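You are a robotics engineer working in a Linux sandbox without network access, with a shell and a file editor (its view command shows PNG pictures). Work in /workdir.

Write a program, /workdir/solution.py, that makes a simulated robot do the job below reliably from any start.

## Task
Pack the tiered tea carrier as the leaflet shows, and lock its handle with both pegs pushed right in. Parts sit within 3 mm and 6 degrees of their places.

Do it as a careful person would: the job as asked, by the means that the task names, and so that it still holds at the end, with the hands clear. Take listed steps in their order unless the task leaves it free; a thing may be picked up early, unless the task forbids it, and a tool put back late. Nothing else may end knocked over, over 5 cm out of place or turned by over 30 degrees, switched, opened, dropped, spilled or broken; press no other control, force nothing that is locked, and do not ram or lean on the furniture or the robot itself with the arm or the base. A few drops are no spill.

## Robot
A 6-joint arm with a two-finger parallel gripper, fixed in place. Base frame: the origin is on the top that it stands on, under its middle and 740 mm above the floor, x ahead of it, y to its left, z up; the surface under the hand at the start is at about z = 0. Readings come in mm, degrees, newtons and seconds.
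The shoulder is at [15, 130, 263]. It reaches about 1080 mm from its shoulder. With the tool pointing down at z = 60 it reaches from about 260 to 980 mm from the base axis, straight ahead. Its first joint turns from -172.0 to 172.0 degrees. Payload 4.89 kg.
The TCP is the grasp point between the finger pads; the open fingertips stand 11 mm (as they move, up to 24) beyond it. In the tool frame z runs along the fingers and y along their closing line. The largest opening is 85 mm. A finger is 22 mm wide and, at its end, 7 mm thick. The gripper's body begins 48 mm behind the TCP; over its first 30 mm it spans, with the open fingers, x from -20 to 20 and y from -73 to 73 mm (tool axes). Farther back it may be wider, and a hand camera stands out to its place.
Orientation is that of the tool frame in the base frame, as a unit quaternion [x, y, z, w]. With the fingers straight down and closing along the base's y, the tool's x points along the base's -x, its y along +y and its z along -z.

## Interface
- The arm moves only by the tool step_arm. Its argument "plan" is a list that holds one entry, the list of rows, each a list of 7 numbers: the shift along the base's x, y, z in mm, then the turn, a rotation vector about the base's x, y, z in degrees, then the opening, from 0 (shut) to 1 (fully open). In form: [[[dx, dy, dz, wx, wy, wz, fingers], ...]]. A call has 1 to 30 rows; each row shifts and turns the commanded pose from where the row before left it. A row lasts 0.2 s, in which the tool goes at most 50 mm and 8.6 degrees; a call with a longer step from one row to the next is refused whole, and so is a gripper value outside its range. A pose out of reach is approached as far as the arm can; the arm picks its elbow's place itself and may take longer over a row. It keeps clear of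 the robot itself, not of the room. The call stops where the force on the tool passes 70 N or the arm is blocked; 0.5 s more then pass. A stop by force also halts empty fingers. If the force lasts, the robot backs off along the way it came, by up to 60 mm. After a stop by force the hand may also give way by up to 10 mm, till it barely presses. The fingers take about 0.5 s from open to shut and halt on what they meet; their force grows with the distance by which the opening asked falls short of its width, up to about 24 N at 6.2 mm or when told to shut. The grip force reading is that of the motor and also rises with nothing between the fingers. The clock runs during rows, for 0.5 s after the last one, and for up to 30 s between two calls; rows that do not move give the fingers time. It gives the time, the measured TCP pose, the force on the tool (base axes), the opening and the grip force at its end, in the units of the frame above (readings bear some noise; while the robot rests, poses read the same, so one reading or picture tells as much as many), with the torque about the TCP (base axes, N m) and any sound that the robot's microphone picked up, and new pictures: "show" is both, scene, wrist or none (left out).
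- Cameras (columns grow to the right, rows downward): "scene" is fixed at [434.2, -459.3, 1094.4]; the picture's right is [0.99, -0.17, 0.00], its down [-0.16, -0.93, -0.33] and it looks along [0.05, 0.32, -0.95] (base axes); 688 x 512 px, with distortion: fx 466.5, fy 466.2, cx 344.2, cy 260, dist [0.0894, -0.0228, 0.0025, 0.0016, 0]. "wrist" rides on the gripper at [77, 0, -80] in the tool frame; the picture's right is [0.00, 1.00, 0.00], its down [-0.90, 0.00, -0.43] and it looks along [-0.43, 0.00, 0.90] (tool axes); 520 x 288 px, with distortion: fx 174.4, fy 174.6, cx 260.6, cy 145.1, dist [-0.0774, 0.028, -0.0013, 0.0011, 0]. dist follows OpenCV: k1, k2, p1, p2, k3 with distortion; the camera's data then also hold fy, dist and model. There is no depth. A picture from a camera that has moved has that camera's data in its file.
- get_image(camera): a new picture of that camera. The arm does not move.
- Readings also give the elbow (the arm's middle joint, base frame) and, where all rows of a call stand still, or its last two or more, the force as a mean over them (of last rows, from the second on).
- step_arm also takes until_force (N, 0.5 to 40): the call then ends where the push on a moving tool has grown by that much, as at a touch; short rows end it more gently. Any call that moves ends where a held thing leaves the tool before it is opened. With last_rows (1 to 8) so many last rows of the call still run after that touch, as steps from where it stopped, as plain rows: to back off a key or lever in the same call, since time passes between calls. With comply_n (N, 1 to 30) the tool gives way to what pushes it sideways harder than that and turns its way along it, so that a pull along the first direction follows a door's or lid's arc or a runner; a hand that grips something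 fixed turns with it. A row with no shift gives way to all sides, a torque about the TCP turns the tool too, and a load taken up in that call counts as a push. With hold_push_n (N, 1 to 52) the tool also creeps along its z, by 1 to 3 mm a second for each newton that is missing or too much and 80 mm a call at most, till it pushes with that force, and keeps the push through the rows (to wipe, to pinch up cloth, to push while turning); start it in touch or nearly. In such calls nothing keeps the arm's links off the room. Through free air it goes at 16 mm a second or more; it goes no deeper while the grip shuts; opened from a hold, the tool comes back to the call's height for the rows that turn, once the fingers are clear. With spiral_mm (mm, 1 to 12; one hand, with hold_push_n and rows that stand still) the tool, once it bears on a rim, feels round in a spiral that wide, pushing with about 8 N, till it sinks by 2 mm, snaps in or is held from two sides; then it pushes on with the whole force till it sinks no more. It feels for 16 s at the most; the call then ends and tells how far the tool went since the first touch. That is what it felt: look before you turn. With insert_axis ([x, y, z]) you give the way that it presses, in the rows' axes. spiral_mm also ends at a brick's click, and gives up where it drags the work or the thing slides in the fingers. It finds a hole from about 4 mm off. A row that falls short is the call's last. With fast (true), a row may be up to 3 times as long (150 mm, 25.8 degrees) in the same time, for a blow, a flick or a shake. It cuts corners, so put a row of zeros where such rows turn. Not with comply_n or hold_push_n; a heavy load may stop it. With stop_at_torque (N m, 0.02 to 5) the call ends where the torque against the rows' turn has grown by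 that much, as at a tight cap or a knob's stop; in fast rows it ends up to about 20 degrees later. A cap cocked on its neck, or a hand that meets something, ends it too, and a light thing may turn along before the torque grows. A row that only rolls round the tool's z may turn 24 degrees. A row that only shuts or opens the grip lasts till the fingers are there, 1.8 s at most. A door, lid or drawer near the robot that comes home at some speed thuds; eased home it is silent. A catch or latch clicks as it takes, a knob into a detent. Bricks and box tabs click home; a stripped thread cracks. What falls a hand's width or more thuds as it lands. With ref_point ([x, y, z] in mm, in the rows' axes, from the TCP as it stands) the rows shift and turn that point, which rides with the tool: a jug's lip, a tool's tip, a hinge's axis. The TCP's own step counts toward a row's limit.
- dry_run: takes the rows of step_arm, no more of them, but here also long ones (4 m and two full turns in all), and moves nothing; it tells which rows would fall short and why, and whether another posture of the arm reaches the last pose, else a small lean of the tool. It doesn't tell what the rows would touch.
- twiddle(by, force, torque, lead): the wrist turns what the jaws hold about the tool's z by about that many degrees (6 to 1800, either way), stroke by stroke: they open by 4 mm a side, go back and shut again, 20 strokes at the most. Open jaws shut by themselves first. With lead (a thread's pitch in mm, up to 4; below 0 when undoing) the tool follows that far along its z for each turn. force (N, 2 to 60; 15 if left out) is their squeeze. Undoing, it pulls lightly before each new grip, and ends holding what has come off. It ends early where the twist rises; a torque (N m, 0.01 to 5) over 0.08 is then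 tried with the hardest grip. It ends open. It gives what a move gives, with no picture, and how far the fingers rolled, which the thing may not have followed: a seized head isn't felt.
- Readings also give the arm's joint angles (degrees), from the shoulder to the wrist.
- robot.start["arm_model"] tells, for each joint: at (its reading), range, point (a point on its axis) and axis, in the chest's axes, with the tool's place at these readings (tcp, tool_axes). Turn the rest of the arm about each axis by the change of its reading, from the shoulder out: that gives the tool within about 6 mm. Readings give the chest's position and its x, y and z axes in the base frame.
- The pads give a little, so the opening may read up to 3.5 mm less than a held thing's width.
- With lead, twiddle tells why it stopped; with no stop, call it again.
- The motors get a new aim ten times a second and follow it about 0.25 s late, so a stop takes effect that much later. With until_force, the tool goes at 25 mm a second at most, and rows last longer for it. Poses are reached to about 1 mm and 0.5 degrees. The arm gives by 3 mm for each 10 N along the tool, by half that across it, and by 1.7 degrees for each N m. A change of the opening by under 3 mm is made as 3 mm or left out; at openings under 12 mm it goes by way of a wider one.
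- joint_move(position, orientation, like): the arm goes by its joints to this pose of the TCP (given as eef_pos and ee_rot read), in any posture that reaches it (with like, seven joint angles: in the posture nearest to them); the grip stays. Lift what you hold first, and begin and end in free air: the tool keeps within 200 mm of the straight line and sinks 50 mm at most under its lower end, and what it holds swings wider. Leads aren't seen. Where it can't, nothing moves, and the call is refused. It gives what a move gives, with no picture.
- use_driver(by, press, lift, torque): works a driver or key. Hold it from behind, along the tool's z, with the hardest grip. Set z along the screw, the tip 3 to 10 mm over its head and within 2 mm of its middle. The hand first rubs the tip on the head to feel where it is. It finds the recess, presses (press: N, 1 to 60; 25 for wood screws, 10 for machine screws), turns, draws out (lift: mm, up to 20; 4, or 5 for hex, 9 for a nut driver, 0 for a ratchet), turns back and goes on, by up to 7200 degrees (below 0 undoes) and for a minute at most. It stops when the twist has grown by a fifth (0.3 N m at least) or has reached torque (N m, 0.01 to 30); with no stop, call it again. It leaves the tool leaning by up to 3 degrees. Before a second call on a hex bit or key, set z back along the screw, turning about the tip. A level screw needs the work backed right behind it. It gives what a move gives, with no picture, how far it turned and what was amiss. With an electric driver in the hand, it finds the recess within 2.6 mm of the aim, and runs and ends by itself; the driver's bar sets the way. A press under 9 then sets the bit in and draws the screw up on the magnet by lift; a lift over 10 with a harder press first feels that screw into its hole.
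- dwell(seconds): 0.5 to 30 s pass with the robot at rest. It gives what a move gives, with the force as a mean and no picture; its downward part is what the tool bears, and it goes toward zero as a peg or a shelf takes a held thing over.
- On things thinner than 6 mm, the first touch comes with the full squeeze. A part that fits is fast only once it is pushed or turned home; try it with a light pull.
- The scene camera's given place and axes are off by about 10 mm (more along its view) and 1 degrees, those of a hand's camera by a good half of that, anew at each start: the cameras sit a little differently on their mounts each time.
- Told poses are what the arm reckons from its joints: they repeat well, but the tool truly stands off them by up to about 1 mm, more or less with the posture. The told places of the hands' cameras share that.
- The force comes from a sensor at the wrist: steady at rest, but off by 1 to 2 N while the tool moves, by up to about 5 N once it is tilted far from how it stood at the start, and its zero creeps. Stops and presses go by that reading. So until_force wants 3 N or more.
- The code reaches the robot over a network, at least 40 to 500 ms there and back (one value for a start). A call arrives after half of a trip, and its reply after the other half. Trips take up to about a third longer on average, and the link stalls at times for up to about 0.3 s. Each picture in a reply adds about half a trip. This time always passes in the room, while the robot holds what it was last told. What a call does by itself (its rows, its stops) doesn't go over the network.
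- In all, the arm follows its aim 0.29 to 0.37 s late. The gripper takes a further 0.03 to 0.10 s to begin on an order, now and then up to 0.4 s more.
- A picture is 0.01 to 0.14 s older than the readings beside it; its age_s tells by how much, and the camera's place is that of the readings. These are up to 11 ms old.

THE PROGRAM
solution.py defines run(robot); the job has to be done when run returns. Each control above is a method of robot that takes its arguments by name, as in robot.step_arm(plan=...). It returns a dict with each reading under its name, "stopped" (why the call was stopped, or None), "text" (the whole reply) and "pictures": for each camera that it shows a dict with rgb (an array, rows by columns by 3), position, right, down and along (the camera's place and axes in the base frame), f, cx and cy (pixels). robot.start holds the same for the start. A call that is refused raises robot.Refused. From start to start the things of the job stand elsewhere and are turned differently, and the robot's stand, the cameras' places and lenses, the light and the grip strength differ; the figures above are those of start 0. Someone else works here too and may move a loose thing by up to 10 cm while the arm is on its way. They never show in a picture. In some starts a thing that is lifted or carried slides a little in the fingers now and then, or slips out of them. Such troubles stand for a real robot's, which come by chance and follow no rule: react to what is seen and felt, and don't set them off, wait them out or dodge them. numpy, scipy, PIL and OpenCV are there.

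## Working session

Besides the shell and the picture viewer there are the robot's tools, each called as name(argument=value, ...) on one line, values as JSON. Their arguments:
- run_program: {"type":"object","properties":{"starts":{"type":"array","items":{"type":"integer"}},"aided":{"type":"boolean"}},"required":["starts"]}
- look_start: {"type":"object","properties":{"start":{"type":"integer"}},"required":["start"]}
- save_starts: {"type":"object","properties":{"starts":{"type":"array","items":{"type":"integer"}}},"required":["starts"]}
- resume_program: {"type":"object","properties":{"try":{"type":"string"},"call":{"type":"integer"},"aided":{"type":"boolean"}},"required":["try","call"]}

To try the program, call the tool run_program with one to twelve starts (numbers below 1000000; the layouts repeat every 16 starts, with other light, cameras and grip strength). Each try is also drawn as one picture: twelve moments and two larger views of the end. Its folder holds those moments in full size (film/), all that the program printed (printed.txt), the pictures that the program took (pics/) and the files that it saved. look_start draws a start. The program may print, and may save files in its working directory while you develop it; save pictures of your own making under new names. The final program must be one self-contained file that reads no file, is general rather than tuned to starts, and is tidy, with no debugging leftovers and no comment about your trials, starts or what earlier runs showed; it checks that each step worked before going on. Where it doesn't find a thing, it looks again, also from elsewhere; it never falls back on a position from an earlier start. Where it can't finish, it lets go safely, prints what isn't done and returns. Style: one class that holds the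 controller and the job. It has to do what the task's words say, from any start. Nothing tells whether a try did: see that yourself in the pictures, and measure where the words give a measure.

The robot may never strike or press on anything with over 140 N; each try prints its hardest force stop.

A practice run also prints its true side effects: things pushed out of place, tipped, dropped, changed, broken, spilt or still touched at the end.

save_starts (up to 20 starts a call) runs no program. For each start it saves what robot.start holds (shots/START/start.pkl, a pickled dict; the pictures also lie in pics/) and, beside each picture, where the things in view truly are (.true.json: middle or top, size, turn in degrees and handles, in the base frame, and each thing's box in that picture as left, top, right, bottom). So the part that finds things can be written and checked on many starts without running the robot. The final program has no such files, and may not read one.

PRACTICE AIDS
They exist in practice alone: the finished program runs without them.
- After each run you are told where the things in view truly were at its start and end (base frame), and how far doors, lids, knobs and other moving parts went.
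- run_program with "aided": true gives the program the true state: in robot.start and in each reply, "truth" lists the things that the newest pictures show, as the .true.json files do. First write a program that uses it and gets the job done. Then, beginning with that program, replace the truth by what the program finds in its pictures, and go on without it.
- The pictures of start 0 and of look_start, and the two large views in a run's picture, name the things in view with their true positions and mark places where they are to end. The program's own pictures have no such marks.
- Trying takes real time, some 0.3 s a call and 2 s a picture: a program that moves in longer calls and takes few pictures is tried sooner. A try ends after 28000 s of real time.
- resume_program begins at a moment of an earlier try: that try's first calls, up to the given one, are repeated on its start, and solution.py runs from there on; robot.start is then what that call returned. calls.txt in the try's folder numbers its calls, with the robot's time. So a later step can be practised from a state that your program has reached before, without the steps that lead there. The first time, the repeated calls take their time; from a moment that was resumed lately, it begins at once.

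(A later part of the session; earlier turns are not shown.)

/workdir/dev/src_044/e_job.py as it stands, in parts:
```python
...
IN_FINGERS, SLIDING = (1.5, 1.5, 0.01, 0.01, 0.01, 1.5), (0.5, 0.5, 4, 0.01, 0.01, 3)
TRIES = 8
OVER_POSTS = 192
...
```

run_program(starts=[64,65,66,67,68,69,70,71,72,73,74,75], aided=false)

```text
start 64: the program ran to its end; ended at 682 s after 240 calls; force stops 0; side effects: none; picture: runs/044_start64/film.png
truly, at the start (base frame, mm): carrier frame middle [523.0, -25.0, 84.0], turned 46.0 degrees; caddy tier middle [413.0, 185.0, 26.0], turned -90.0 degrees; green tea caddy middle [337.0, -29.0, 17.0], turned -76.0 degrees; yellow tea caddy middle [260.0, 300.0, 17.0], turned 5.0 degrees; cup tier middle [218.0, 104.0, 26.0], turned -40.0 degrees; tasting cup middle [729.0, -485.0, 17.0], turned 174.0 degrees; tasting cup middle [691.0, -370.0, 17.0], turned -95.0 degrees; tasting cup middle [798.0, -224.0, 17.0], turned 94.0 degrees; carrier lid middle [719.0, -125.0, 16.0], turned 136.0 degrees; carrier handle middle [317.0, -134.0, 26.0], turned 133.0 degrees; locking peg middle [458.0, -195.0, 10.0], turned 52.0 degrees; locking peg middle [533.0, -196.0, 10.0], turned -171.0 degrees
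truly, at the end (base frame, mm): carrier frame middle [522.0, -26.0, 84.0], turned 46.0 degrees; caddy tier middle [522.0, -25.0, 39.0], turned -135.0 degrees; cup tier middle [522.0, -26.0, 85.0], turned -135.0 degrees; carrier lid middle [522.0, -26.0, 121.0], turned -135.0 degrees; carrier handle middle [522.0, -26.0, 165.0], turned 46.0 degrees; locking peg middle [461.0, -89.0, 161.0], turned -134.0 degrees; locking peg middle [584.0, 38.0, 161.0], turned 46.0 degrees; tea carrier leaflet middle [850.0, 45.0, 133.0], turned -49.0 degrees

start 65: the program ran to its end; ended at 661 s after 239 calls; force stops 0; side effects: none; picture: runs/044_start65/film.png
truly, at the start (base frame, mm): carrier frame middle [527.0, 391.0, 84.0], turned 30.0 degrees; caddy tier middle [240.0, 387.0, 26.0], turned 86.0 degrees; green tea caddy middle [-42.0, 260.0, 17.0], turned 18.0 degrees; yellow tea caddy middle [30.0, 341.0, 17.0], turned -4.0 degrees; cup tier middle [157.0, 185.0, 26.0], turned -25.0 degrees; tasting cup middle [773.0, 336.0, 17.0], turned -111.0 degrees; tasting cup middle [925.0, 361.0, 17.0], turned -128.0 degrees; tasting cup middle [825.0, 417.0, 17.0], turned 147.0 degrees; carrier lid middle [689.0, 97.0, 16.0], turned -67.0 degrees; carrier handle middle [420.0, 154.0, 26.0], turned -149.0 degrees; locking peg middle [704.0, 324.0, 10.0], turned -111.0 degrees; locking peg middle [710.0, 247.0, 10.0], turned -104.0 degrees
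truly, at the end (base frame, mm): carrier frame middle [527.0, 391.0, 84.0], turned 30.0 degrees; caddy tier middle [527.0, 391.0, 39.0], turned 30.0 degrees; cup tier middle [527.0, 390.0, 85.0], turned 30.0 degrees; carrier lid middle [527.0, 390.0, 121.0], turned -150.0 degrees; carrier handle middle [527.0, 392.0, 165.0], turned -150.0 degrees; locking peg middle [604.0, 436.0, 161.0], turned 30.0 degrees; tea carrier leaflet middle [716.0, 623.0, 133.0], turned 4.0 degrees

start 66: the program ran to its end; ended at 701 s after 245 calls; force stops 0; side effects: none; picture: runs/044_start66/film.png
truly, at the start (base frame, mm): carrier frame middle [526.0, -50.0, 84.0], turned 37.0 degrees; caddy tier middle [454.0, 126.0, 26.0], turned -149.0 degrees; green tea caddy middle [168.0, 248.0, 17.0], turned 143.0 degrees; yellow tea caddy middle [416.0, 263.0, 17.0], turned -148.0 degrees; cup tier middle [234.0, -16.0, 26.0], turned -41.0 degrees; tasting cup middle [624.0, -353.0, 17.0], turned 40.0 degrees; tasting cup middle [749.0, -435.0, 17.0], turned 125.0 degrees; tasting cup middle [804.0, -327.0, 17.0], turned 40.0 degrees; carrier lid middle [755.0, -155.0, 16.0], turned -118.0 degrees; carrier handle middle [460.0, -197.0, 26.0], turned -50.0 degrees; locking peg middle [583.0, -157.0, 10.0], turned 28.0 degrees; locking peg middle [644.0, -276.0, 10.0], turned -114.0 degrees
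truly, at the end (base frame, mm): carrier frame middle [524.0, -52.0, 84.0], turned 37.0 degrees; caddy tier middle [524.0, -52.0, 39.0], turned 37.0 degrees; cup tier middle [525.0, -52.0, 85.0], turned -143.0 degrees; carrier lid middle [524.0, -52.0, 121.0], turned 37.0 degrees; carrier handle middle [524.0, -52.0, 165.0], turned -143.0 degrees; locking peg middle [454.0, -105.0, 161.0], turned -143.0 degrees; locking peg middle [595.0, 1.0, 161.0], turned 37.0 degrees; tea carrier leaflet middle [909.0, -5.0, 133.0], turned -45.0 degrees

start 67: the program ran to its end; ended at 657 s after 254 calls; force stops 0; side effects: none; picture: runs/044_start67/film.png
truly, at the start (base frame, mm): carrier frame middle [483.0, 305.0, 84.0], turned 133.0 degrees; caddy tier middle [251.0, 415.0, 26.0], turned -170.0 degrees; green tea caddy middle [-31.0, 213.0, 17.0], turned -30.0 degrees; yellow tea caddy middle [6.0, 314.0, 17.0], turned -121.0 degrees; cup tier middle [237.0, 195.0, 26.0], turned -30.0 degrees; tasting cup middle [677.0, 467.0, 17.0], turned 163.0 degrees; tasting cup middle [893.0, 194.0, 17.0], turned -128.0 degrees; tasting cup middle [686.0, 56.0, 17.0], turned 2.0 degrees; carrier lid middle [902.0, 412.0, 16.0], turned 141.0 degrees; carrier handle middle [524.0, 101.0, 26.0], turned -5.0 degrees; locking peg middle [718.0, 378.0, 10.0], turned -27.0 degrees; locking peg middle [813.0, 231.0, 10.0], turned 99.0 degrees
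truly, at the end (base frame, mm): carrier frame middle [483.0, 304.0, 84.0], turned 134.0 degrees; caddy tier middle [483.0, 304.0, 39.0], turned 134.0 degrees; cup tier middle [482.0, 303.0, 85.0], turned -46.0 degrees; carrier lid middle [482.0, 303.0, 121.0], turned -46.0 degrees; carrier handle middle [482.0, 304.0, 165.0], turned 133.0 degrees; locking peg middle [544.0, 240.0, 161.0], turned -46.0 degrees; locking peg middle [421.0, 368.0, 161.0], turned 134.0 degrees

start 68: the program ran to its end; ended at 692 s after 236 calls; force stops 0; side effects: none; picture: runs/044_start68/film.png
truly, at the start (base frame, mm): carrier frame middle [543.0, 62.0, 84.0], turned 145.0 degrees; caddy tier middle [351.0, 172.0, 26.0], turned -109.0 degrees; green tea caddy middle [231.0, 262.0, 17.0], turned -46.0 degrees; yellow tea caddy middle [196.0, 378.0, 17.0], turned -78.0 degrees; cup tier middle [248.0, -25.0, 26.0], turned -29.0 degrees; tasting cup middle [639.0, -412.0, 17.0], turned -139.0 degrees; tasting cup middle [766.0, -393.0, 17.0], turned -90.0 degrees; tasting cup middle [824.0, -341.0, 17.0], turned 43.0 degrees; carrier lid middle [685.0, -106.0, 16.0], turned 85.0 degrees; carrier handle middle [389.0, -279.0, 26.0], turned 127.0 degrees; locking peg middle [554.0, -251.0, 10.0], turned 178.0 degrees; locking peg middle [617.0, -335.0, 10.0], turned -8.0 degrees
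truly, at the end (base frame, mm): carrier frame middle [543.0, 62.0, 84.0], turned 145.0 degrees; caddy tier middle [543.0, 62.0, 39.0], turned 145.0 degrees; cup tier middle [543.0, 62.0, 85.0], turned -35.0 degrees; carrier lid middle [543.0, 61.0, 121.0], turned 145.0 degrees; carrier handle middle [543.0, 62.0, 165.0], turned 145.0 degrees; locking peg middle [615.0, 11.0, 161.0], turned -35.0 degrees; locking peg middle [471.0, 113.0, 161.0], turned 145.0 degrees

start 69: the program ran to its end; ended at 681 s after 245 calls; force stops 0; side effects: none; picture: runs/044_start69/film.png
truly, at the start (base frame, mm): carrier frame middle [587.0, -135.0, 84.0], turned 56.0 degrees; caddy tier middle [526.0, 83.0, 26.0], turned -37.0 degrees; green tea caddy middle [398.0, 180.0, 17.0], turned 97.0 degrees; yellow tea caddy middle [317.0, 111.0, 17.0], turned -75.0 degrees; cup tier middle [318.0, -71.0, 26.0], turned -45.0 degrees; tasting cup middle [794.0, -316.0, 17.0], turned -103.0 degrees; tasting cup middle [826.0, -514.0, 17.0], turned -115.0 degrees; tasting cup middle [941.0, -427.0, 17.0], turned -158.0 degrees; carrier lid middle [623.0, -417.0, 16.0], turned 148.0 degrees; carrier handle middle [353.0, -367.0, 26.0], turned 145.0 degrees; locking peg middle [516.0, -289.0, 10.0], turned 34.0 degrees; locking peg middle [672.0, -300.0, 10.0], turned 138.0 degrees
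truly, at the end (base frame, mm): carrier frame middle [654.0, -126.0, 84.0], turned 57.0 degrees; caddy tier middle [654.0, -126.0, 39.0], turned 57.0 degrees; cup tier middle [654.0, -127.0, 85.0], turned -123.0 degrees; carrier lid middle [653.0, -127.0, 121.0], turned 57.0 degrees; carrier handle middle [654.0, -126.0, 165.0], turned -123.0 degrees; locking peg middle [606.0, -201.0, 161.0], turned -123.0 degrees; locking peg middle [702.0, -52.0, 161.0], turned 57.0 degrees; tea carrier leaflet middle [986.0, -196.0, 133.0], turned -50.0 degrees

start 70: the program ran to its end; ended at 609 s after 234 calls; force stops 0; side effects: none; picture: runs/044_start70/film.png
truly, at the start (base frame, mm): carrier frame middle [473.0, 367.0, 84.0], turned 83.0 degrees; caddy tier middle [244.0, 446.0, 26.0], turned -174.0 degrees; green tea caddy middle [124.0, 200.0, 17.0], turned 142.0 degrees; yellow tea caddy middle [67.0, 375.0, 17.0], turned -99.0 degrees; cup tier middle [279.0, 215.0, 26.0], turned -14.0 degrees; tasting cup middle [894.0, 280.0, 17.0], turned 61.0 degrees; tasting cup middle [949.0, 419.0, 17.0], turned 121.0 degrees; tasting cup middle [704.0, 191.0, 17.0], turned -18.0 degrees; carrier lid middle [736.0, 362.0, 16.0], turned -156.0 degrees; carrier handle middle [568.0, 154.0, 26.0], turned 137.0 degrees; locking peg middle [596.0, 395.0, 10.0], turned -76.0 degrees; locking peg middle [786.0, 241.0, 10.0], turned -86.0 degrees
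truly, at the end (base frame, mm): carrier frame middle [473.0, 366.0, 84.0], turned 83.0 degrees; caddy tier middle [473.0, 366.0, 39.0], turned -97.0 degrees; cup tier middle [473.0, 366.0, 85.0], turned 83.0 degrees; carrier lid middle [473.0, 365.0, 121.0], turned 83.0 degrees; carrier handle middle [473.0, 367.0, 165.0], turned -97.0 degrees; locking peg middle [462.0, 279.0, 161.0], turned -97.0 degrees; locking peg middle [484.0, 454.0, 161.0], turned 83.0 degrees; tea carrier leaflet middle [805.0, 637.0, 133.0], turned -5.0 degrees

start 71: the program ran to its end; ended at 707 s after 234 calls; force stops 0; side effects: none; picture: runs/044_start71/film.png
truly, at the start (base frame, mm): carrier frame middle [454.0, -368.0, 84.0], turned -161.0 degrees; caddy tier middle [466.0, -166.0, 26.0], turned -82.0 degrees; green tea caddy middle [2.0, -381.0, 17.0], turned 154.0 degrees; yellow tea caddy middle [326.0, -173.0, 17.0], turned 177.0 degrees; cup tier middle [212.0, -228.0, 26.0], turned -87.0 degrees; tasting cup middle [296.0, -954.0, 17.0], turned 171.0 degrees; tasting cup middle [105.0, -877.0, 17.0], turned -33.0 degrees; tasting cup middle [12.0, -676.0, 17.0], turned 92.0 degrees; carrier lid middle [318.0, -625.0, 16.0], turned -7.0 degrees; carrier handle middle [118.0, -459.0, 26.0], turned -111.0 degrees; locking peg middle [244.0, -510.0, 10.0], turned 120.0 degrees; locking peg middle [285.0, -738.0, 10.0], turned 83.0 degrees
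truly, at the end (base frame, mm): carrier frame middle [453.0, -368.0, 84.0], turned -161.0 degrees; caddy tier middle [453.0, -368.0, 39.0], turned 19.0 degrees; cup tier middle [453.0, -369.0, 85.0], turned 19.0 degrees; carrier lid middle [453.0, -369.0, 121.0], turned 19.0 degrees; carrier handle middle [453.0, -368.0, 165.0], turned -160.0 degrees; locking peg middle [370.0, -398.0, 161.0], turned -161.0 degrees; locking peg middle [536.0, -339.0, 161.0], turned 19.0 degrees

start 72: the program ran to its end; ended at 720 s after 290 calls; force stops 0; side effects: none; picture: runs/044_start72/film.png
truly, at the start (base frame, mm): carrier frame middle [497.0, 329.0, 84.0], turned -140.0 degrees; caddy tier middle [210.0, 520.0, 26.0], turned -119.0 degrees; green tea caddy middle [61.0, 342.0, 17.0], turned -7.0 degrees; yellow tea caddy middle [61.0, 465.0, 17.0], turned -73.0 degrees; cup tier middle [229.0, 228.0, 26.0], turned -23.0 degrees; tasting cup middle [812.0, 146.0, 17.0], turned -125.0 degrees; tasting cup middle [880.0, 295.0, 17.0], turned 162.0 degrees; tasting cup middle [563.0, 69.0, 17.0], turned -153.0 degrees; carrier lid middle [718.0, 331.0, 16.0], turned -93.0 degrees; carrier handle middle [391.0, 74.0, 26.0], turned 12.0 degrees; locking peg middle [624.0, 191.0, 10.0], turned -174.0 degrees; locking peg middle [736.0, 133.0, 10.0], turned -61.0 degrees; tea carrier leaflet middle [629.0, 627.0, 133.0], turned -3.0 degrees
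truly, at the end (base frame, mm): carrier frame middle [498.0, 329.0, 84.0], turned -140.0 degrees; caddy tier middle [498.0, 329.0, 39.0], turned -140.0 degrees; cup tier middle [498.0, 329.0, 85.0], turned 39.0 degrees; carrier lid middle [498.0, 329.0, 121.0], turned -141.0 degrees; carrier handle middle [498.0, 329.0, 165.0], turned 40.0 degrees; locking peg middle [430.0, 273.0, 161.0], turned -140.0 degrees; locking peg middle [566.0, 385.0, 161.0], turned 40.0 degrees; tea carrier leaflet middle [629.0, 627.0, 133.0], turned -3.0 degrees

start 73: the program ran to its end; ended at 762 s after 253 calls; force stops 0; side effects: none; picture: runs/044_start73/film.png
truly, at the start (base frame, mm): carrier frame middle [701.0, -173.0, 84.0], turned -54.0 degrees; caddy tier middle [566.0, 44.0, 26.0], turned -12.0 degrees; green tea caddy middle [289.0, 133.0, 17.0], turned -165.0 degrees; yellow tea caddy middle [422.0, 186.0, 17.0], turned 63.0 degrees; cup tier middle [249.0, -52.0, 26.0], turned -27.0 degrees; tasting cup middle [500.0, -305.0, 17.0], turned 56.0 degrees; tasting cup middle [913.0, -482.0, 17.0], turned 102.0 degrees; tasting cup middle [548.0, -468.0, 17.0], turned 17.0 degrees; carrier lid middle [828.0, -355.0, 16.0], turned -124.0 degrees; carrier handle middle [376.0, -377.0, 26.0], turned 151.0 degrees; locking peg middle [550.0, -189.0, 10.0], turned -132.0 degrees; locking peg middle [653.0, -470.0, 10.0], turned 22.0 degrees
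truly, at the end (base frame, mm): carrier frame middle [700.0, -172.0, 84.0], turned -54.0 degrees; caddy tier middle [700.0, -171.0, 39.0], turned -54.0 degrees; cup tier middle [700.0, -172.0, 85.0], turned -54.0 degrees; carrier lid middle [699.0, -172.0, 121.0], turned -55.0 degrees; carrier handle middle [700.0, -172.0, 165.0], turned 126.0 degrees; locking peg middle [752.0, -243.0, 161.0], turned -54.0 degrees; locking peg middle [648.0, -100.0, 161.0], turned 126.0 degrees; tea carrier leaflet middle [950.0, -112.0, 133.0], turned -43.0 degrees

start 74: the program ran to its end; ended at 718 s after 258 calls; force stops 0; side effects: none; picture: runs/044_start74/film.png
truly, at the start (base frame, mm): carrier frame middle [657.0, 384.0, 84.0], turned 85.0 degrees; caddy tier middle [303.0, 432.0, 26.0], turned -130.0 degrees; green tea caddy middle [-6.0, 252.0, 17.0], turned -24.0 degrees; yellow tea caddy middle [33.0, 354.0, 17.0], turned 132.0 degrees; cup tier middle [206.0, 172.0, 26.0], turned -25.0 degrees; tasting cup middle [871.0, 12.0, 17.0], turned 20.0 degrees; tasting cup middle [853.0, 318.0, 17.0], turned -140.0 degrees; tasting cup middle [910.0, 200.0, 17.0], turned -65.0 degrees; carrier lid middle [671.0, 36.0, 16.0], turned -162.0 degrees; carrier handle middle [479.0, 149.0, 26.0], turned 76.0 degrees; locking peg middle [635.0, 178.0, 10.0], turned -100.0 degrees; locking peg middle [791.0, 281.0, 10.0], turned 59.0 degrees
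truly, at the end (base frame, mm): carrier frame middle [657.0, 385.0, 84.0], turned 85.0 degrees; caddy tier middle [657.0, 385.0, 39.0], turned -95.0 degrees; cup tier middle [657.0, 385.0, 85.0], turned -94.0 degrees; carrier lid middle [658.0, 385.0, 121.0], turned -94.0 degrees; carrier handle middle [658.0, 385.0, 165.0], turned -95.0 degrees; locking peg middle [650.0, 297.0, 161.0], turned -95.0 degrees; locking peg middle [665.0, 473.0, 161.0], turned 85.0 degrees; tea carrier leaflet middle [749.0, 611.0, 133.0], turned 1.0 degrees

start 75: the program ran to its end; ended at 705 s after 237 calls; force stops 0; side effects: none; picture: runs/044_start75/film.png
truly, at the start (base frame, mm): carrier frame middle [378.0, 370.0, 84.0], turned 98.0 degrees; caddy tier middle [150.0, 360.0, 26.0], turned 2.0 degrees; green tea caddy middle [-45.0, 277.0, 17.0], turned 85.0 degrees; yellow tea caddy middle [301.0, 548.0, 17.0], turned 138.0 degrees; cup tier middle [124.0, 194.0, 26.0], turned 17.0 degrees; tasting cup middle [557.0, -19.0, 17.0], turned -173.0 degrees; tasting cup middle [871.0, 255.0, 17.0], turned 61.0 degrees; tasting cup middle [508.0, 235.0, 17.0], turned 177.0 degrees; carrier lid middle [808.0, 412.0, 16.0], turned -103.0 degrees; carrier handle middle [366.0, 101.0, 26.0], turned 126.0 degrees; locking peg middle [574.0, 265.0, 10.0], turned 178.0 degrees; locking peg middle [646.0, 353.0, 10.0], turned -30.0 degrees
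truly, at the end (base frame, mm): carrier frame middle [378.0, 371.0, 84.0], turned 98.0 degrees; caddy tier middle [378.0, 371.0, 39.0], turned 98.0 degrees; cup tier middle [378.0, 372.0, 85.0], turned -82.0 degrees; carrier lid middle [378.0, 372.0, 121.0], turned 98.0 degrees; carrier handle middle [378.0, 372.0, 165.0], turned -82.0 degrees; locking peg middle [391.0, 284.0, 161.0], turned -82.0 degrees; locking peg middle [365.0, 459.0, 161.0], turned 99.0 degrees; tea carrier leaflet middle [647.0, 637.0, 133.0], turned -1.0 degrees
```

```bash
cd /workdir; for d in runs/044_start*; do echo "== ${d##*_} $(cat $d/printed.txt | head -3) | $(grep -c SEAT $d/log.txt) seats, worst xy $(grep SEAT $d/log.txt | sed 's/.*SEAT [a-z ]*(//; s/).*//' | awk '{e=sqrt($1*$1+$2*$2); if(e>m)m=e; if($3>z)z=$3} END{printf "%.1f z %.1f", m,z}') | $(grep PEG $d/log.txt | awk '{printf "%s ", $3}') | $(grep TROUBLE $d/log.txt | cut -c1-70 | sed 's/TROUBLE//' | tr '\n' ';')"; done
```

```text
== start64  | 9 seats, worst xy 1.2 z 0.1 | 15.1 0.4 15.7 0.5  | 
== start65  | 9 seats, worst xy 1.2 z 0.5 | 13.6 0.2 12.8 0.2  | 
== start66  | 9 seats, worst xy 1.1 z 0.7 | 14.2 0.9 15.0 0.9  | 
== start67  | 9 seats, worst xy 2.0 z 0.4 | 14.5 0.8 13.5 -0.2  | 
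== start68  | 9 seats, worst xy 1.7 z 1.0 | 14.3 -0.1 13.3 0.7  | 
== start69  | 9 seats, worst xy 1.8 z 1.8 | 14.7 0.5 13.5 0.7  | [33]  the carrier has been moved;
== start70  | 9 seats, worst xy 1.4 z 0.0 | 13.8 0.6 14.4 0.3  | 
== start71  | 9 seats, worst xy 0.9 z 0.5 | 14.2 0.8 14.1 0.7  | 
== start72  | 9 seats, worst xy 1.1 z 0.3 | 12.7 -0.3 15.8 0.5  | [52]  the green caddy slipped out of the fingers;[82]  the green caddy slipped out of the fingers;
== start73  | 10 seats, worst xy 2.9 z 0.9 | 12.5 -0.6 14.5 0.1  | [113]  the cup doesn't sit right;
== start74  | 9 seats, worst xy 1.5 z 0.2 | 13.7 0.6 15.0 0.4  | 
== start75  | 9 seats, worst xy 1.4 z 0.5 | 13.9 0.6 13.7 -0.1  | 
```

View /workdir/runs/044_start65/film.png

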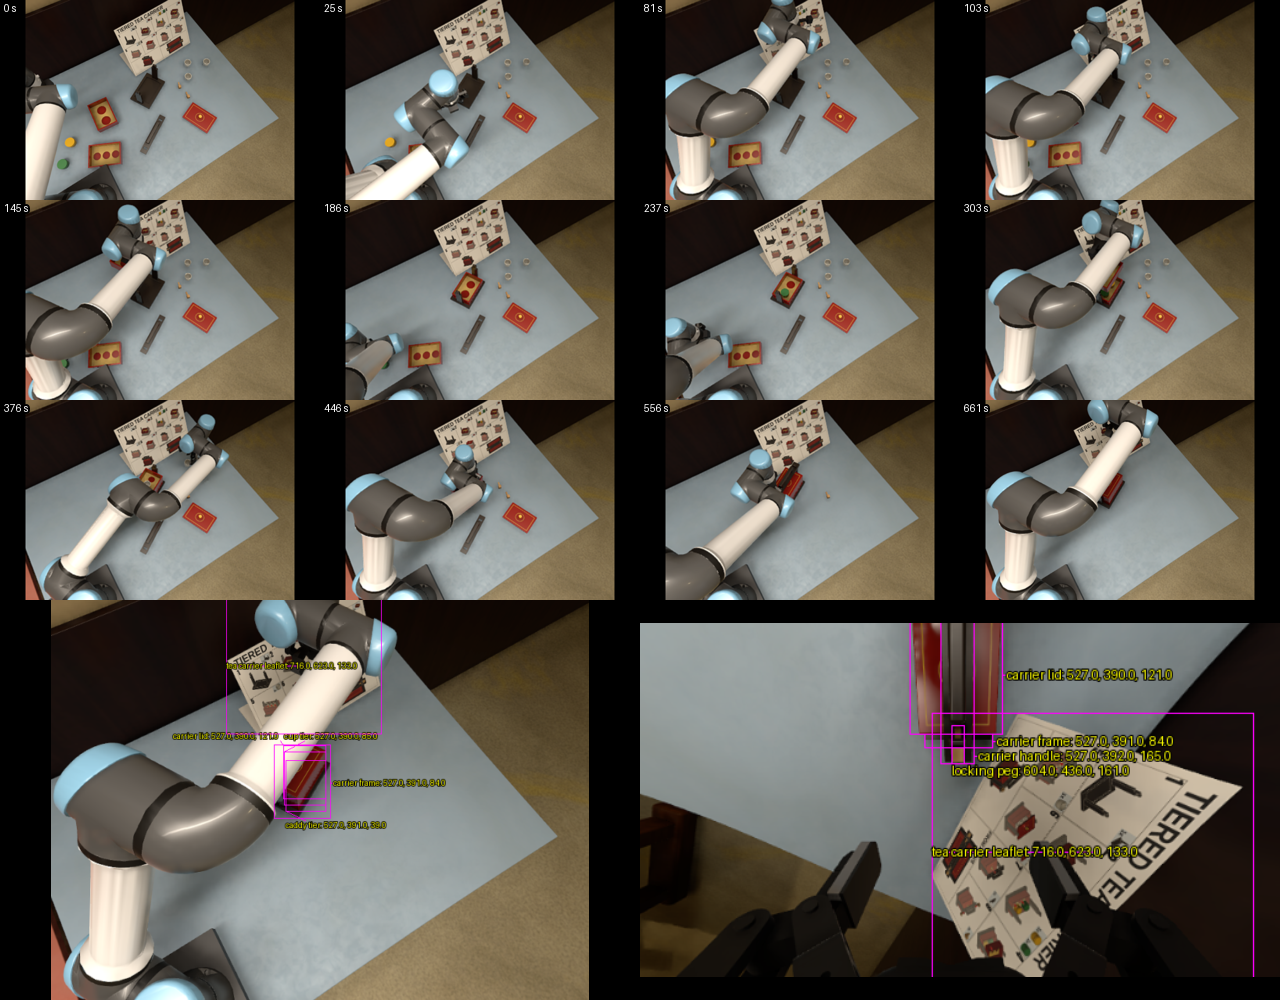

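run_program(starts=[76,77,78,79,80,81,82,83,84,85,86,87], aided=false)

```text
start 76: the program ran to its end; ended at 656 s after 240 calls; force stops 0; side effects: none; picture: runs/045_start76/film.png
truly, at the start (base frame, mm): carrier frame middle [428.0, -41.0, 84.0], turned -26.0 degrees; caddy tier middle [473.0, 290.0, 26.0], turned -118.0 degrees; green tea caddy middle [129.0, 190.0, 17.0], turned -134.0 degrees; yellow tea caddy middle [262.0, 321.0, 17.0], turned 43.0 degrees; cup tier middle [256.0, 94.0, 26.0], turned -32.0 degrees; tasting cup middle [636.0, -320.0, 17.0], turned 27.0 degrees; tasting cup middle [791.0, -181.0, 17.0], turned -87.0 degrees; tasting cup middle [802.0, -339.0, 17.0], turned -3.0 degrees; carrier lid middle [647.0, -101.0, 16.0], turned 49.0 degrees; carrier handle middle [298.0, -189.0, 26.0], turned -14.0 degrees; locking peg middle [422.0, -270.0, 10.0], turned 56.0 degrees; locking peg middle [698.0, -238.0, 10.0], turned 156.0 degrees; tea carrier leaflet middle [851.0, 7.0, 133.0], turned -48.0 degrees
truly, at the end (base frame, mm): carrier frame middle [430.0, -42.0, 84.0], turned -27.0 degrees; caddy tier middle [430.0, -42.0, 39.0], turned 153.0 degrees; cup tier middle [431.0, -42.0, 85.0], turned -27.0 degrees; carrier lid middle [430.0, -42.0, 121.0], turned -26.0 degrees; carrier handle middle [430.0, -42.0, 165.0], turned -26.0 degrees; locking peg middle [509.0, -81.0, 161.0], turned -27.0 degrees; locking peg middle [351.0, -2.0, 161.0], turned 153.0 degrees

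start 77: the program ran to its end; ended at 855 s after 288 calls; force stops 0; side effects: none; picture: runs/045_start77/film.png
truly, at the start (base frame, mm): carrier frame middle [467.0, -342.0, 84.0], turned -95.0 degrees; caddy tier middle [655.0, -527.0, 26.0], turned -60.0 degrees; green tea caddy middle [821.0, -413.0, 17.0], turned 68.0 degrees; yellow tea caddy middle [939.0, -293.0, 17.0], turned 61.0 degrees; cup tier middle [743.0, -192.0, 26.0], turned -171.0 degrees; tasting cup middle [350.0, -196.0, 17.0], turned 61.0 degrees; tasting cup middle [131.0, -292.0, 17.0], turned 116.0 degrees; tasting cup middle [249.0, -384.0, 17.0], turned -86.0 degrees; carrier lid middle [293.0, -59.0, 16.0], turned 179.0 degrees; carrier handle middle [509.0, -132.0, 26.0], turned 24.0 degrees; locking peg middle [359.0, -333.0, 10.0], turned 106.0 degrees; locking peg middle [269.0, -325.0, 10.0], turned 77.0 degrees
truly, at the end (base frame, mm): carrier frame middle [467.0, -343.0, 84.0], turned -95.0 degrees; caddy tier middle [466.0, -344.0, 39.0], turned -95.0 degrees; cup tier middle [467.0, -344.0, 85.0], turned -95.0 degrees; carrier lid middle [467.0, -344.0, 121.0], turned 85.0 degrees; carrier handle middle [466.0, -344.0, 165.0], turned 85.0 degrees; locking peg middle [460.0, -431.0, 161.0], turned -95.0 degrees; locking peg middle [474.0, -255.0, 161.0], turned 85.0 degrees

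start 78: the program ran to its end; ended at 1062 s after 368 calls; force stops 0; side effects: none; picture: runs/045_start78/film.png
truly, at the start (base frame, mm): carrier frame middle [514.0, 9.0, 84.0], turned -160.0 degrees; caddy tier middle [400.0, 208.0, 26.0], turned -9.0 degrees; green tea caddy middle [241.0, -113.0, 17.0], turned -2.0 degrees; yellow tea caddy middle [228.0, 290.0, 17.0], turned 164.0 degrees; cup tier middle [231.0, 77.0, 26.0], turned -51.0 degrees; tasting cup middle [816.0, -241.0, 17.0], turned -61.0 degrees; tasting cup middle [705.0, -436.0, 17.0], turned -153.0 degrees; tasting cup middle [842.0, -436.0, 17.0], turned 40.0 degrees; carrier lid middle [660.0, -127.0, 16.0], turned -158.0 degrees; carrier handle middle [329.0, -205.0, 26.0], turned 38.0 degrees; locking peg middle [412.0, -312.0, 10.0], turned 104.0 degrees; locking peg middle [566.0, -401.0, 10.0], turned -167.0 degrees
truly, at the end (base frame, mm): carrier frame middle [514.0, 9.0, 84.0], turned -160.0 degrees; caddy tier middle [514.0, 9.0, 39.0], turned 20.0 degrees; cup tier middle [514.0, 9.0, 85.0], turned 20.0 degrees; carrier lid middle [514.0, 9.0, 121.0], turned -160.0 degrees; carrier handle middle [514.0, 9.0, 165.0], turned -160.0 degrees; locking peg middle [597.0, 40.0, 161.0], turned 20.0 degrees; locking peg middle [431.0, -21.0, 161.0], turned -160.0 degrees; tea carrier leaflet middle [930.0, -56.0, 133.0], turned -42.0 degrees

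start 79: the program ran to its end; ended at 713 s after 241 calls; force stops 0; side effects: none; picture: runs/045_start79/film.png
truly, at the start (base frame, mm): carrier frame middle [434.0, 299.0, 84.0], turned -34.0 degrees; caddy tier middle [197.0, 303.0, 26.0], turned -3.0 degrees; green tea caddy middle [0.0, 160.0, 17.0], turned -102.0 degrees; yellow tea caddy middle [163.0, 418.0, 17.0], turned 12.0 degrees; cup tier middle [202.0, 102.0, 26.0], turned -10.0 degrees; tasting cup middle [600.0, 36.0, 17.0], turned 164.0 degrees; tasting cup middle [949.0, 107.0, 17.0], turned 38.0 degrees; tasting cup middle [538.0, 443.0, 17.0], turned 176.0 degrees; carrier lid middle [737.0, 256.0, 16.0], turned -162.0 degrees; carrier handle middle [428.0, 46.0, 26.0], turned 2.0 degrees; locking peg middle [590.0, 199.0, 10.0], turned -137.0 degrees; locking peg middle [844.0, 102.0, 10.0], turned 151.0 degrees
truly, at the end (base frame, mm): carrier frame middle [434.0, 299.0, 84.0], turned -34.0 degrees; caddy tier middle [434.0, 299.0, 39.0], turned 146.0 degrees; cup tier middle [434.0, 298.0, 85.0], turned 146.0 degrees; carrier lid middle [434.0, 298.0, 121.0], turned 146.0 degrees; carrier handle middle [433.0, 299.0, 165.0], turned 146.0 degrees; locking peg middle [508.0, 250.0, 161.0], turned -34.0 degrees; locking peg middle [360.0, 347.0, 161.0], turned 146.0 degrees; tea carrier leaflet middle [616.0, 593.0, 133.0], turned -3.0 degrees

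start 80: the program ran to its end; ended at 691 s after 256 calls; force stops 0; side effects: none; picture: runs/045_start80/film.png
truly, at the start (base frame, mm): carrier frame middle [523.0, -25.0, 84.0], turned 46.0 degrees; caddy tier middle [413.0, 185.0, 26.0], turned -90.0 degrees; green tea caddy middle [337.0, -29.0, 17.0], turned -76.0 degrees; yellow tea caddy middle [260.0, 300.0, 17.0], turned 5.0 degrees; cup tier middle [218.0, 104.0, 26.0], turned -40.0 degrees; tasting cup middle [729.0, -484.0, 17.0], turned 174.0 degrees; tasting cup middle [691.0, -370.0, 17.0], turned -94.0 degrees; tasting cup middle [798.0, -224.0, 17.0], turned 94.0 degrees; carrier lid middle [719.0, -125.0, 16.0], turned 136.0 degrees; carrier handle middle [317.0, -134.0, 26.0], turned 133.0 degrees; locking peg middle [458.0, -195.0, 10.0], turned 52.0 degrees; locking peg middle [533.0, -195.0, 10.0], turned -171.0 degrees; tea carrier leaflet middle [850.0, 45.0, 133.0], turned -49.0 degrees
truly, at the end (base frame, mm): carrier frame middle [524.0, -23.0, 84.0], turned 46.0 degrees; caddy tier middle [523.0, -24.0, 39.0], turned -134.0 degrees; cup tier middle [523.0, -23.0, 85.0], turned -134.0 degrees; carrier lid middle [523.0, -23.0, 121.0], turned 46.0 degrees; carrier handle middle [524.0, -23.0, 165.0], turned 46.0 degrees; locking peg middle [462.0, -87.0, 161.0], turned -134.0 degrees; locking peg middle [585.0, 40.0, 161.0], turned 46.0 degrees; tea carrier leaflet middle [850.0, 45.0, 133.0], turned -49.0 degrees

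start 81: the program ran to its end; ended at 817 s after 289 calls; force stops 0; side effects: none; picture: runs/045_start81/film.png
truly, at the start (base frame, mm): carrier frame middle [527.0, 391.0, 84.0], turned 30.0 degrees; caddy tier middle [240.0, 387.0, 26.0], turned 86.0 degrees; green tea caddy middle [-42.0, 260.0, 17.0], turned 19.0 degrees; yellow tea caddy middle [30.0, 341.0, 17.0], turned -3.0 degrees; cup tier middle [157.0, 185.0, 26.0], turned -25.0 degrees; tasting cup middle [773.0, 337.0, 17.0], turned -111.0 degrees; tasting cup middle [925.0, 361.0, 17.0], turned -128.0 degrees; tasting cup middle [825.0, 417.0, 17.0], turned 147.0 degrees; carrier lid middle [689.0, 97.0, 16.0], turned -67.0 degrees; carrier handle middle [420.0, 154.0, 26.0], turned -149.0 degrees; locking peg middle [704.0, 324.0, 10.0], turned -111.0 degrees; locking peg middle [710.0, 247.0, 10.0], turned -103.0 degrees
truly, at the end (base frame, mm): carrier frame middle [528.0, 392.0, 84.0], turned 30.0 degrees; caddy tier middle [529.0, 392.0, 39.0], turned 30.0 degrees; cup tier middle [529.0, 392.0, 85.0], turned 30.0 degrees; carrier lid middle [529.0, 392.0, 121.0], turned -151.0 degrees; carrier handle middle [528.0, 392.0, 165.0], turned -150.0 degrees; locking peg middle [605.0, 436.0, 161.0], turned 30.0 degrees; tea carrier leaflet middle [716.0, 623.0, 133.0], turned 4.0 degrees

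start 82: the program ran to its end; ended at 866 s after 329 calls; force stops 0; side effects: none; picture: runs/045_start82/film.png
truly, at the start (base frame, mm): carrier frame middle [526.0, -50.0, 84.0], turned 37.0 degrees; caddy tier middle [454.0, 126.0, 26.0], turned -149.0 degrees; green tea caddy middle [168.0, 248.0, 17.0], turned 143.0 degrees; yellow tea caddy middle [416.0, 263.0, 17.0], turned -148.0 degrees; cup tier middle [234.0, -16.0, 26.0], turned -41.0 degrees; tasting cup middle [624.0, -353.0, 17.0], turned 40.0 degrees; tasting cup middle [749.0, -434.0, 17.0], turned 125.0 degrees; tasting cup middle [804.0, -327.0, 17.0], turned 40.0 degrees; carrier lid middle [755.0, -155.0, 16.0], turned -118.0 degrees; carrier handle middle [460.0, -197.0, 26.0], turned -50.0 degrees; locking peg middle [583.0, -157.0, 10.0], turned 28.0 degrees; locking peg middle [644.0, -276.0, 10.0], turned -114.0 degrees
truly, at the end (base frame, mm): carrier frame middle [526.0, -50.0, 84.0], turned 37.0 degrees; caddy tier middle [526.0, -50.0, 39.0], turned 37.0 degrees; cup tier middle [525.0, -50.0, 85.0], turned 37.0 degrees; carrier lid middle [525.0, -49.0, 121.0], turned 37.0 degrees; carrier handle middle [525.0, -50.0, 165.0], turned -143.0 degrees; locking peg middle [455.0, -103.0, 161.0], turned -143.0 degrees; locking peg middle [596.0, 4.0, 161.0], turned 37.0 degrees; tea carrier leaflet middle [909.0, -5.0, 133.0], turned -45.0 degrees

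start 83: the program ran to its end; ended at 690 s after 238 calls; force stops 0; side effects: none; picture: runs/045_start83/film.png
truly, at the start (base frame, mm): carrier frame middle [483.0, 305.0, 84.0], turned 133.0 degrees; caddy tier middle [251.0, 415.0, 26.0], turned -170.0 degrees; green tea caddy middle [-31.0, 213.0, 17.0], turned -30.0 degrees; yellow tea caddy middle [6.0, 314.0, 17.0], turned -121.0 degrees; cup tier middle [237.0, 195.0, 26.0], turned -30.0 degrees; tasting cup middle [677.0, 467.0, 17.0], turned 163.0 degrees; tasting cup middle [893.0, 194.0, 17.0], turned -128.0 degrees; tasting cup middle [686.0, 56.0, 17.0], turned 2.0 degrees; carrier lid middle [902.0, 412.0, 16.0], turned 141.0 degrees; carrier handle middle [524.0, 101.0, 26.0], turned -5.0 degrees; locking peg middle [718.0, 378.0, 10.0], turned -27.0 degrees; locking peg middle [813.0, 231.0, 10.0], turned 99.0 degrees
truly, at the end (base frame, mm): carrier frame middle [483.0, 305.0, 84.0], turned 133.0 degrees; caddy tier middle [484.0, 305.0, 39.0], turned 133.0 degrees; cup tier middle [484.0, 304.0, 85.0], turned -47.0 degrees; carrier lid middle [484.0, 305.0, 121.0], turned -47.0 degrees; carrier handle middle [484.0, 305.0, 165.0], turned -46.0 degrees; locking peg middle [544.0, 241.0, 161.0], turned -47.0 degrees; locking peg middle [422.0, 369.0, 161.0], turned 134.0 degrees

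start 84: the program ran to its end; ended at 641 s after 236 calls; force stops 0; side effects: none; picture: runs/045_start84/film.png
truly, at the start (base frame, mm): carrier frame middle [543.0, 62.0, 84.0], turned 145.0 degrees; caddy tier middle [351.0, 172.0, 26.0], turned -109.0 degrees; green tea caddy middle [231.0, 262.0, 17.0], turned -46.0 degrees; yellow tea caddy middle [196.0, 378.0, 17.0], turned -78.0 degrees; cup tier middle [248.0, -25.0, 26.0], turned -29.0 degrees; tasting cup middle [639.0, -411.0, 17.0], turned -139.0 degrees; tasting cup middle [766.0, -393.0, 17.0], turned -90.0 degrees; tasting cup middle [824.0, -341.0, 17.0], turned 43.0 degrees; carrier lid middle [685.0, -106.0, 16.0], turned 85.0 degrees; carrier handle middle [389.0, -279.0, 26.0], turned 127.0 degrees; locking peg middle [554.0, -251.0, 10.0], turned 178.0 degrees; locking peg middle [617.0, -335.0, 10.0], turned -8.0 degrees
truly, at the end (base frame, mm): carrier frame middle [542.0, 63.0, 84.0], turned 145.0 degrees; caddy tier middle [542.0, 63.0, 39.0], turned 145.0 degrees; cup tier middle [542.0, 63.0, 85.0], turned -35.0 degrees; carrier lid middle [543.0, 62.0, 121.0], turned 146.0 degrees; carrier handle middle [542.0, 63.0, 165.0], turned 145.0 degrees; locking peg middle [615.0, 12.0, 161.0], turned -35.0 degrees; locking peg middle [470.0, 114.0, 161.0], turned 145.0 degrees

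start 85: the program ran to its end; ended at 737 s after 282 calls; force stops 0; side effects: none; picture: runs/045_start85/film.png
truly, at the start (base frame, mm): carrier frame middle [587.0, -134.0, 84.0], turned 56.0 degrees; caddy tier middle [526.0, 83.0, 26.0], turned -37.0 degrees; green tea caddy middle [398.0, 180.0, 17.0], turned 97.0 degrees; yellow tea caddy middle [317.0, 111.0, 17.0], turned -75.0 degrees; cup tier middle [318.0, -71.0, 26.0], turned -45.0 degrees; tasting cup middle [794.0, -316.0, 17.0], turned -103.0 degrees; tasting cup middle [826.0, -513.0, 17.0], turned -115.0 degrees; tasting cup middle [941.0, -426.0, 17.0], turned -158.0 degrees; carrier lid middle [623.0, -417.0, 16.0], turned 148.0 degrees; carrier handle middle [353.0, -367.0, 26.0], turned 145.0 degrees; locking peg middle [516.0, -289.0, 10.0], turned 34.0 degrees; locking peg middle [672.0, -300.0, 10.0], turned 138.0 degrees
truly, at the end (base frame, mm): carrier frame middle [586.0, -135.0, 84.0], turned 56.0 degrees; caddy tier middle [587.0, -135.0, 39.0], turned -124.0 degrees; cup tier middle [587.0, -135.0, 85.0], turned 56.0 degrees; carrier lid middle [587.0, -135.0, 121.0], turned 56.0 degrees; carrier handle middle [586.0, -135.0, 165.0], turned 57.0 degrees; locking peg middle [538.0, -209.0, 161.0], turned -124.0 degrees; locking peg middle [636.0, -62.0, 161.0], turned 56.0 degrees

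start 86: the program ran to its end; ended at 661 s after 242 calls; force stops 0; side effects: none; picture: runs/045_start86/film.png
truly, at the start (base frame, mm): carrier frame middle [473.0, 367.0, 84.0], turned 83.0 degrees; caddy tier middle [244.0, 446.0, 26.0], turned -174.0 degrees; green tea caddy middle [124.0, 200.0, 17.0], turned 142.0 degrees; yellow tea caddy middle [67.0, 375.0, 17.0], turned -99.0 degrees; cup tier middle [279.0, 215.0, 26.0], turned -14.0 degrees; tasting cup middle [894.0, 280.0, 17.0], turned 61.0 degrees; tasting cup middle [949.0, 419.0, 17.0], turned 121.0 degrees; tasting cup middle [704.0, 191.0, 17.0], turned -18.0 degrees; carrier lid middle [736.0, 362.0, 16.0], turned -156.0 degrees; carrier handle middle [568.0, 154.0, 26.0], turned 137.0 degrees; locking peg middle [596.0, 395.0, 10.0], turned -76.0 degrees; locking peg middle [786.0, 241.0, 10.0], turned -86.0 degrees
truly, at the end (base frame, mm): carrier frame middle [474.0, 368.0, 84.0], turned 83.0 degrees; caddy tier middle [474.0, 367.0, 39.0], turned -97.0 degrees; cup tier middle [474.0, 368.0, 85.0], turned -97.0 degrees; carrier lid middle [474.0, 367.0, 121.0], turned 83.0 degrees; carrier handle middle [474.0, 368.0, 165.0], turned 83.0 degrees; locking peg middle [463.0, 280.0, 161.0], turned -97.0 degrees; locking peg middle [485.0, 455.0, 161.0], turned 83.0 degrees; tea carrier leaflet middle [805.0, 637.0, 133.0], turned -5.0 degrees

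start 87: the program ran to its end; ended at 656 s after 238 calls; force stops 0; side effects: none; picture: runs/045_start87/film.png
truly, at the start (base frame, mm): carrier frame middle [453.0, -368.0, 84.0], turned -161.0 degrees; caddy tier middle [466.0, -166.0, 26.0], turned -82.0 degrees; green tea caddy middle [2.0, -381.0, 17.0], turned 154.0 degrees; yellow tea caddy middle [325.0, -173.0, 17.0], turned 177.0 degrees; cup tier middle [212.0, -228.0, 26.0], turned -87.0 degrees; tasting cup middle [296.0, -955.0, 17.0], turned 171.0 degrees; tasting cup middle [105.0, -877.0, 17.0], turned -33.0 degrees; tasting cup middle [11.0, -676.0, 17.0], turned 92.0 degrees; carrier lid middle [318.0, -625.0, 16.0], turned -7.0 degrees; carrier handle middle [118.0, -459.0, 26.0], turned -111.0 degrees; locking peg middle [243.0, -510.0, 10.0], turned 120.0 degrees; locking peg middle [285.0, -738.0, 10.0], turned 83.0 degrees
truly, at the end (base frame, mm): carrier frame middle [455.0, -368.0, 84.0], turned -161.0 degrees; caddy tier middle [455.0, -368.0, 39.0], turned 19.0 degrees; cup tier middle [455.0, -368.0, 85.0], turned 19.0 degrees; carrier lid middle [455.0, -368.0, 121.0], turned -161.0 degrees; carrier handle middle [455.0, -368.0, 165.0], turned -161.0 degrees; locking peg middle [371.0, -397.0, 161.0], turned -161.0 degrees; locking peg middle [538.0, -338.0, 161.0], turned 19.0 degrees
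```

```bash
cd /workdir; cat > dev/dig.sh <<'E'
#!/bin/bash
for d in /workdir/runs/$1_start*; do echo "== ${d##*_} $(cat $d/printed.txt | head -3) | $(grep -c SEAT $d/log.txt) seats, xy $(grep SEAT $d/log.txt | sed 's/.*SEAT [a-z ]*(//; s/).*//' | awk '{e=sqrt($1*$1+$2*$2); if(e>m)m=e; if($3>z)z=$3} END{printf "%.1f z %.1f", m,z}') | $(grep PEG $d/log.txt | awk '{printf "%s ", $3}') | $(grep TROUBLE $d/log.txt | cut -c1-70 | sed 's/TROUBLE//; s/ out of the fingers//' | head -12 | tr '\n' ';')"; done
E
chmod +x dev/dig.sh; dev/dig.sh 045
```

```text
== start76  | 9 seats, xy 1.1 z 1.5 | 14.1 0.1 14.5 0.7  | [157]  the arm was stopped (stopped in row 17: the force on the;
== start77  | 9 seats, xy 1.0 z 0.1 | 13.5 0.4 13.9 0.9  | [50]  the green caddy slipped;[117]  the cup tier slipped;
== start78  | 9 seats, xy 1.1 z 1.7 | 13.6 0.6 13.2 0.3  | [193]  the peg slipped;[220]  the peg slipped;[245]  the peg slipped;[269]  the peg slipped;
== start79  | 9 seats, xy 1.2 z 0.5 | 13.9 0.5 13.0 -0.3  | 
== start80  | 9 seats, xy 1.5 z 0.8 | 13.1 0.9 14.0 -0.2  | [38]  the caddy tier slipped;
== start81  | 9 seats, xy 1.2 z 0.3 | 13.4 0.1 15.7 0.1  | [76]  the yellow caddy slipped;[99]  the yellow caddy slipped;
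== start82  | 9 seats, xy 1.0 z 0.1 | 15.1 0.1 14.3 0.1  | [71]  the yellow caddy slipped;[136]  the cup tier doesn't go down into its place;[146]  the arm was stopped (stopped in row 28: the force on the;[249]  the handle slipped;
== start83  | 9 seats, xy 1.2 z 0.0 | 13.7 0.9 15.1 0.4  | 
== start84  | 9 seats, xy 1.5 z 0.0 | 14.1 -1.0 13.3 -0.9  | 
== start85  | 10 seats, xy 1.0 z 2.6 | 14.2 0.5 14.1 0.5  | [67]  the yellow caddy slipped;[181]  the lid slipped;[223]  the handle doesn't sit right;
== start86  | 9 seats, xy 0.6 z 0.4 | 13.5 0.6 13.6 1.1 -0.2  | 
== start87  | 9 seats, xy 1.6 z 0.7 | 14.5 0.7 14.7 0.9  | 
```

```bash
cd /workdir; f(){ awk -v a=$2 -v b=$3 '{n=substr($1,2,length($1)-2)+0} n>=a && n<=b' runs/$1/log.txt | cut -c1-150; }; echo 76; f 045_start76 150 166; echo 82; f 045_start82 92 175 | grep -v " track "; echo 78; f 045_start78 186 275 | grep -v " track \|carrier"
```

```text
76
[152]  carrier (0.2 -0.0 0.0)(-0.0 0.0 0.0) False 0.71/9
[154]  carrier (0.2 -0.1 -0.1)(-0.0 0.0 -0.2) True 0.77/197
[157] TROUBLE the arm was stopped (stopped in row 17: the force on the tool changed by as much as was asked; the commanded p
[161]  slid -3.4 3.7
[161]  carrier (0.0 0.1 0.0)(-0.0 0.0 0.1) False 0.81/9
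[163]  carrier (-0.1 0.3 -0.1)(0.0 0.0 -0.1) True 0.88/197
[166]  carrier (0.1 -0.5 0.0)(0.0 0.0 0.3) False 0.92/20
82
[94]  carrier (-0.0 -0.1 -0.0)(-0.0 -0.0 0.0) True 0.94/115
[98]  carrier (0.3 -0.3 0.1)(-0.0 0.0 -0.0) True 0.66/122
[100]  at (-0.1 0.1 -1.6) F (-0.9 -0.1 1.9) stop
[103]  carrier (-0.1 0.1 -0.0)(-0.0 0.0 -0.0) True 0.86/172
[103]  SEAT yellow caddy (-0.0 0.0 -2.0)(0.3 -0.2 -0.1) 0.80
[104] GRASP cup tier 6 ('(6 210 46 140 -32 0)', 3) cpu 0.5 t 315.8
[108]  closed 6.0 (0.5 -0.0 0.1) 0.79/72
[111]  carrier (-0.1 -0.1 -0.0)(0.0 0.0 -0.1) False 0.85/14
[113]  slid -8.7 -0.1
[113]  carrier (-0.2 0.3 -0.1)(0.0 -0.0 0.1) True 0.95/254
[116]  carrier (0.0 -0.1 -0.2)(0.0 0.0 -0.2) False 0.90/38
[118]  at (-0.2 0.3 3.9) F (-0.9 -0.6 -1.3) stop
[119]  carrier (0.2 0.1 -0.1)(0.0 0.0 0.0) False 0.91/37
[121]  at (-0.8 -0.1 3.9) F (-0.7 -0.5 -1.8) stop
[122]  carrier (0.1 0.1 -0.1)(0.0 0.0 -0.1) False 0.91/36
[124]  at (0.2 -0.0 6.5) F (-0.7 -0.7 -2.3) stop
[125]  carrier (-0.1 -0.0 -0.1)(0.0 0.0 -0.0) False 0.91/37
[127]  at (0.5 -0.4 3.0) F (-1.2 -1.2 -2.4) stop
[128]  carrier (-0.1 -0.1 -0.1)(0.0 0.0 -0.0) False 0.91/36
[130]  at (-0.5 -0.1 5.8) F (0.3 -0.2 -0.9) stop
[131]  carrier (0.1 0.1 0.0)(-0.0 0.0 0.1) False 0.91/37
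[133]  at (-0.2 0.5 5.7) F (0.1 -1.6 -3.1) stop
[134]  carrier (-0.2 0.0 -0.1)(0.0 0.0 -0.0) False 0.92/38
[136]  at (-0.5 -0.2 3.2) F (-0.4 -0.7 -2.9) stop
[136] TROUBLE the cup tier doesn't go down into its place
[141]  carrier (-0.2 -0.2 0.0)(0.0 0.0 0.1) False 0.69/14
[143]  carrier (-0.4 0.0 0.2)(0.0 0.0 0.0) True 0.83/252
[146] TROUBLE the arm was stopped (stopped in row 28: the force on the tool changed by as much as was asked; the commanded p
[155]  SET DOWN
[156] GRASP cup tier 6 ('(5 221 46 138 -24 -0)', 3) cpu 0.5 t 441.9
[160]  closed 6.0 (0.2 -0.8 -0.6) 0.48/76
[163]  slid -2.7 1.0
[163]  carrier (0.2 0.1 -0.0)(-0.0 -0.0 -0.1) False 0.77/19
[165]  carrier (-0.1 -0.1 0.1)(-0.0 -0.0 -0.0) True 0.86/183
[168]  carrier (-0.3 -0.2 0.0)(0.0 -0.0 0.2) False 0.73/34
[170]  at (0.6 0.1 1.6) F (0.0 0.1 -1.3) stop
[173]  carrier (0.2 0.3 -0.0)(-0.0 -0.0 -0.2) True 0.96/72
[173]  SEAT cup tier (0.2 0.3 0.1)(-0.2 -0.1 -0.4) 0.93
[174] GRASP cup 40 ('(-32 665 36 -110 0 -0)', 1) cpu 0.3 t 489.2
78
[186] GRASP peg 16 ('(-40 457 27 -76 -0 0)', 1) cpu 0.1 t 555.6
[190]  closed 16.1
[193]   stop: stopped in row 9: the held thing left the tool; the commanded pose is  [('heard', 'thud')] (-0.1 0.6 -0.5) 0.0
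[193] TROUBLE the peg slipped out of the fingers
[211]  EXAM peg 4 r0.73 tilt 1 z 0 None
[211] hunted peg (424 -340 -0 -84 0)
[212] GRASP peg 16 ('(-43 495 27 -84 0 0)', 1) cpu 0.1 t 616.9
[217]  closed 16.1
[220]   stop: stopped in row 29: the held thing left the tool; the commanded pose is [('heard', 'thud')] (0.5 0.1 -0.5) 0.0
[220] TROUBLE the peg slipped out of the fingers
[237]  EXAM peg 4 r0.80 tilt 2 z -0 None
[237] hunted peg (346 -102 -0 152 0)
[238] GRASP peg 16 ('(-20 310 28 152 -8 0)', 1) cpu 0.1 t 692.1
[242]  closed 16.1
[245]   stop: stopped in row 14: the held thing left the tool; the commanded pose is [('heard', 'thud')] (-0.1 0.1 -0.2) 0.0
[245] TROUBLE the peg slipped out of the fingers
[261]  EXAM peg on end 4 r0.85 tilt 87 z 0 None
[261] hunted peg on end (291 -33 0 128 0)
[262] GRASP peg 16 ('(-40 636 27 15 -0 -0)', 1) cpu 0.1 t 772.5
[266]  closed 16.1
[269]   stop: stopped in row 18: the held thing left the tool; the commanded pose is [('heard', 'thud')] (-0.1 0.8 -0.1) 0.0
[269] TROUBLE the peg slipped out of the fingers
```

```bash
cd /workdir; sed -i 's/^TRIES = 8/TRIES = 10/' src/e_job.py; ./build.sh dev
```

```text
(no output)
```

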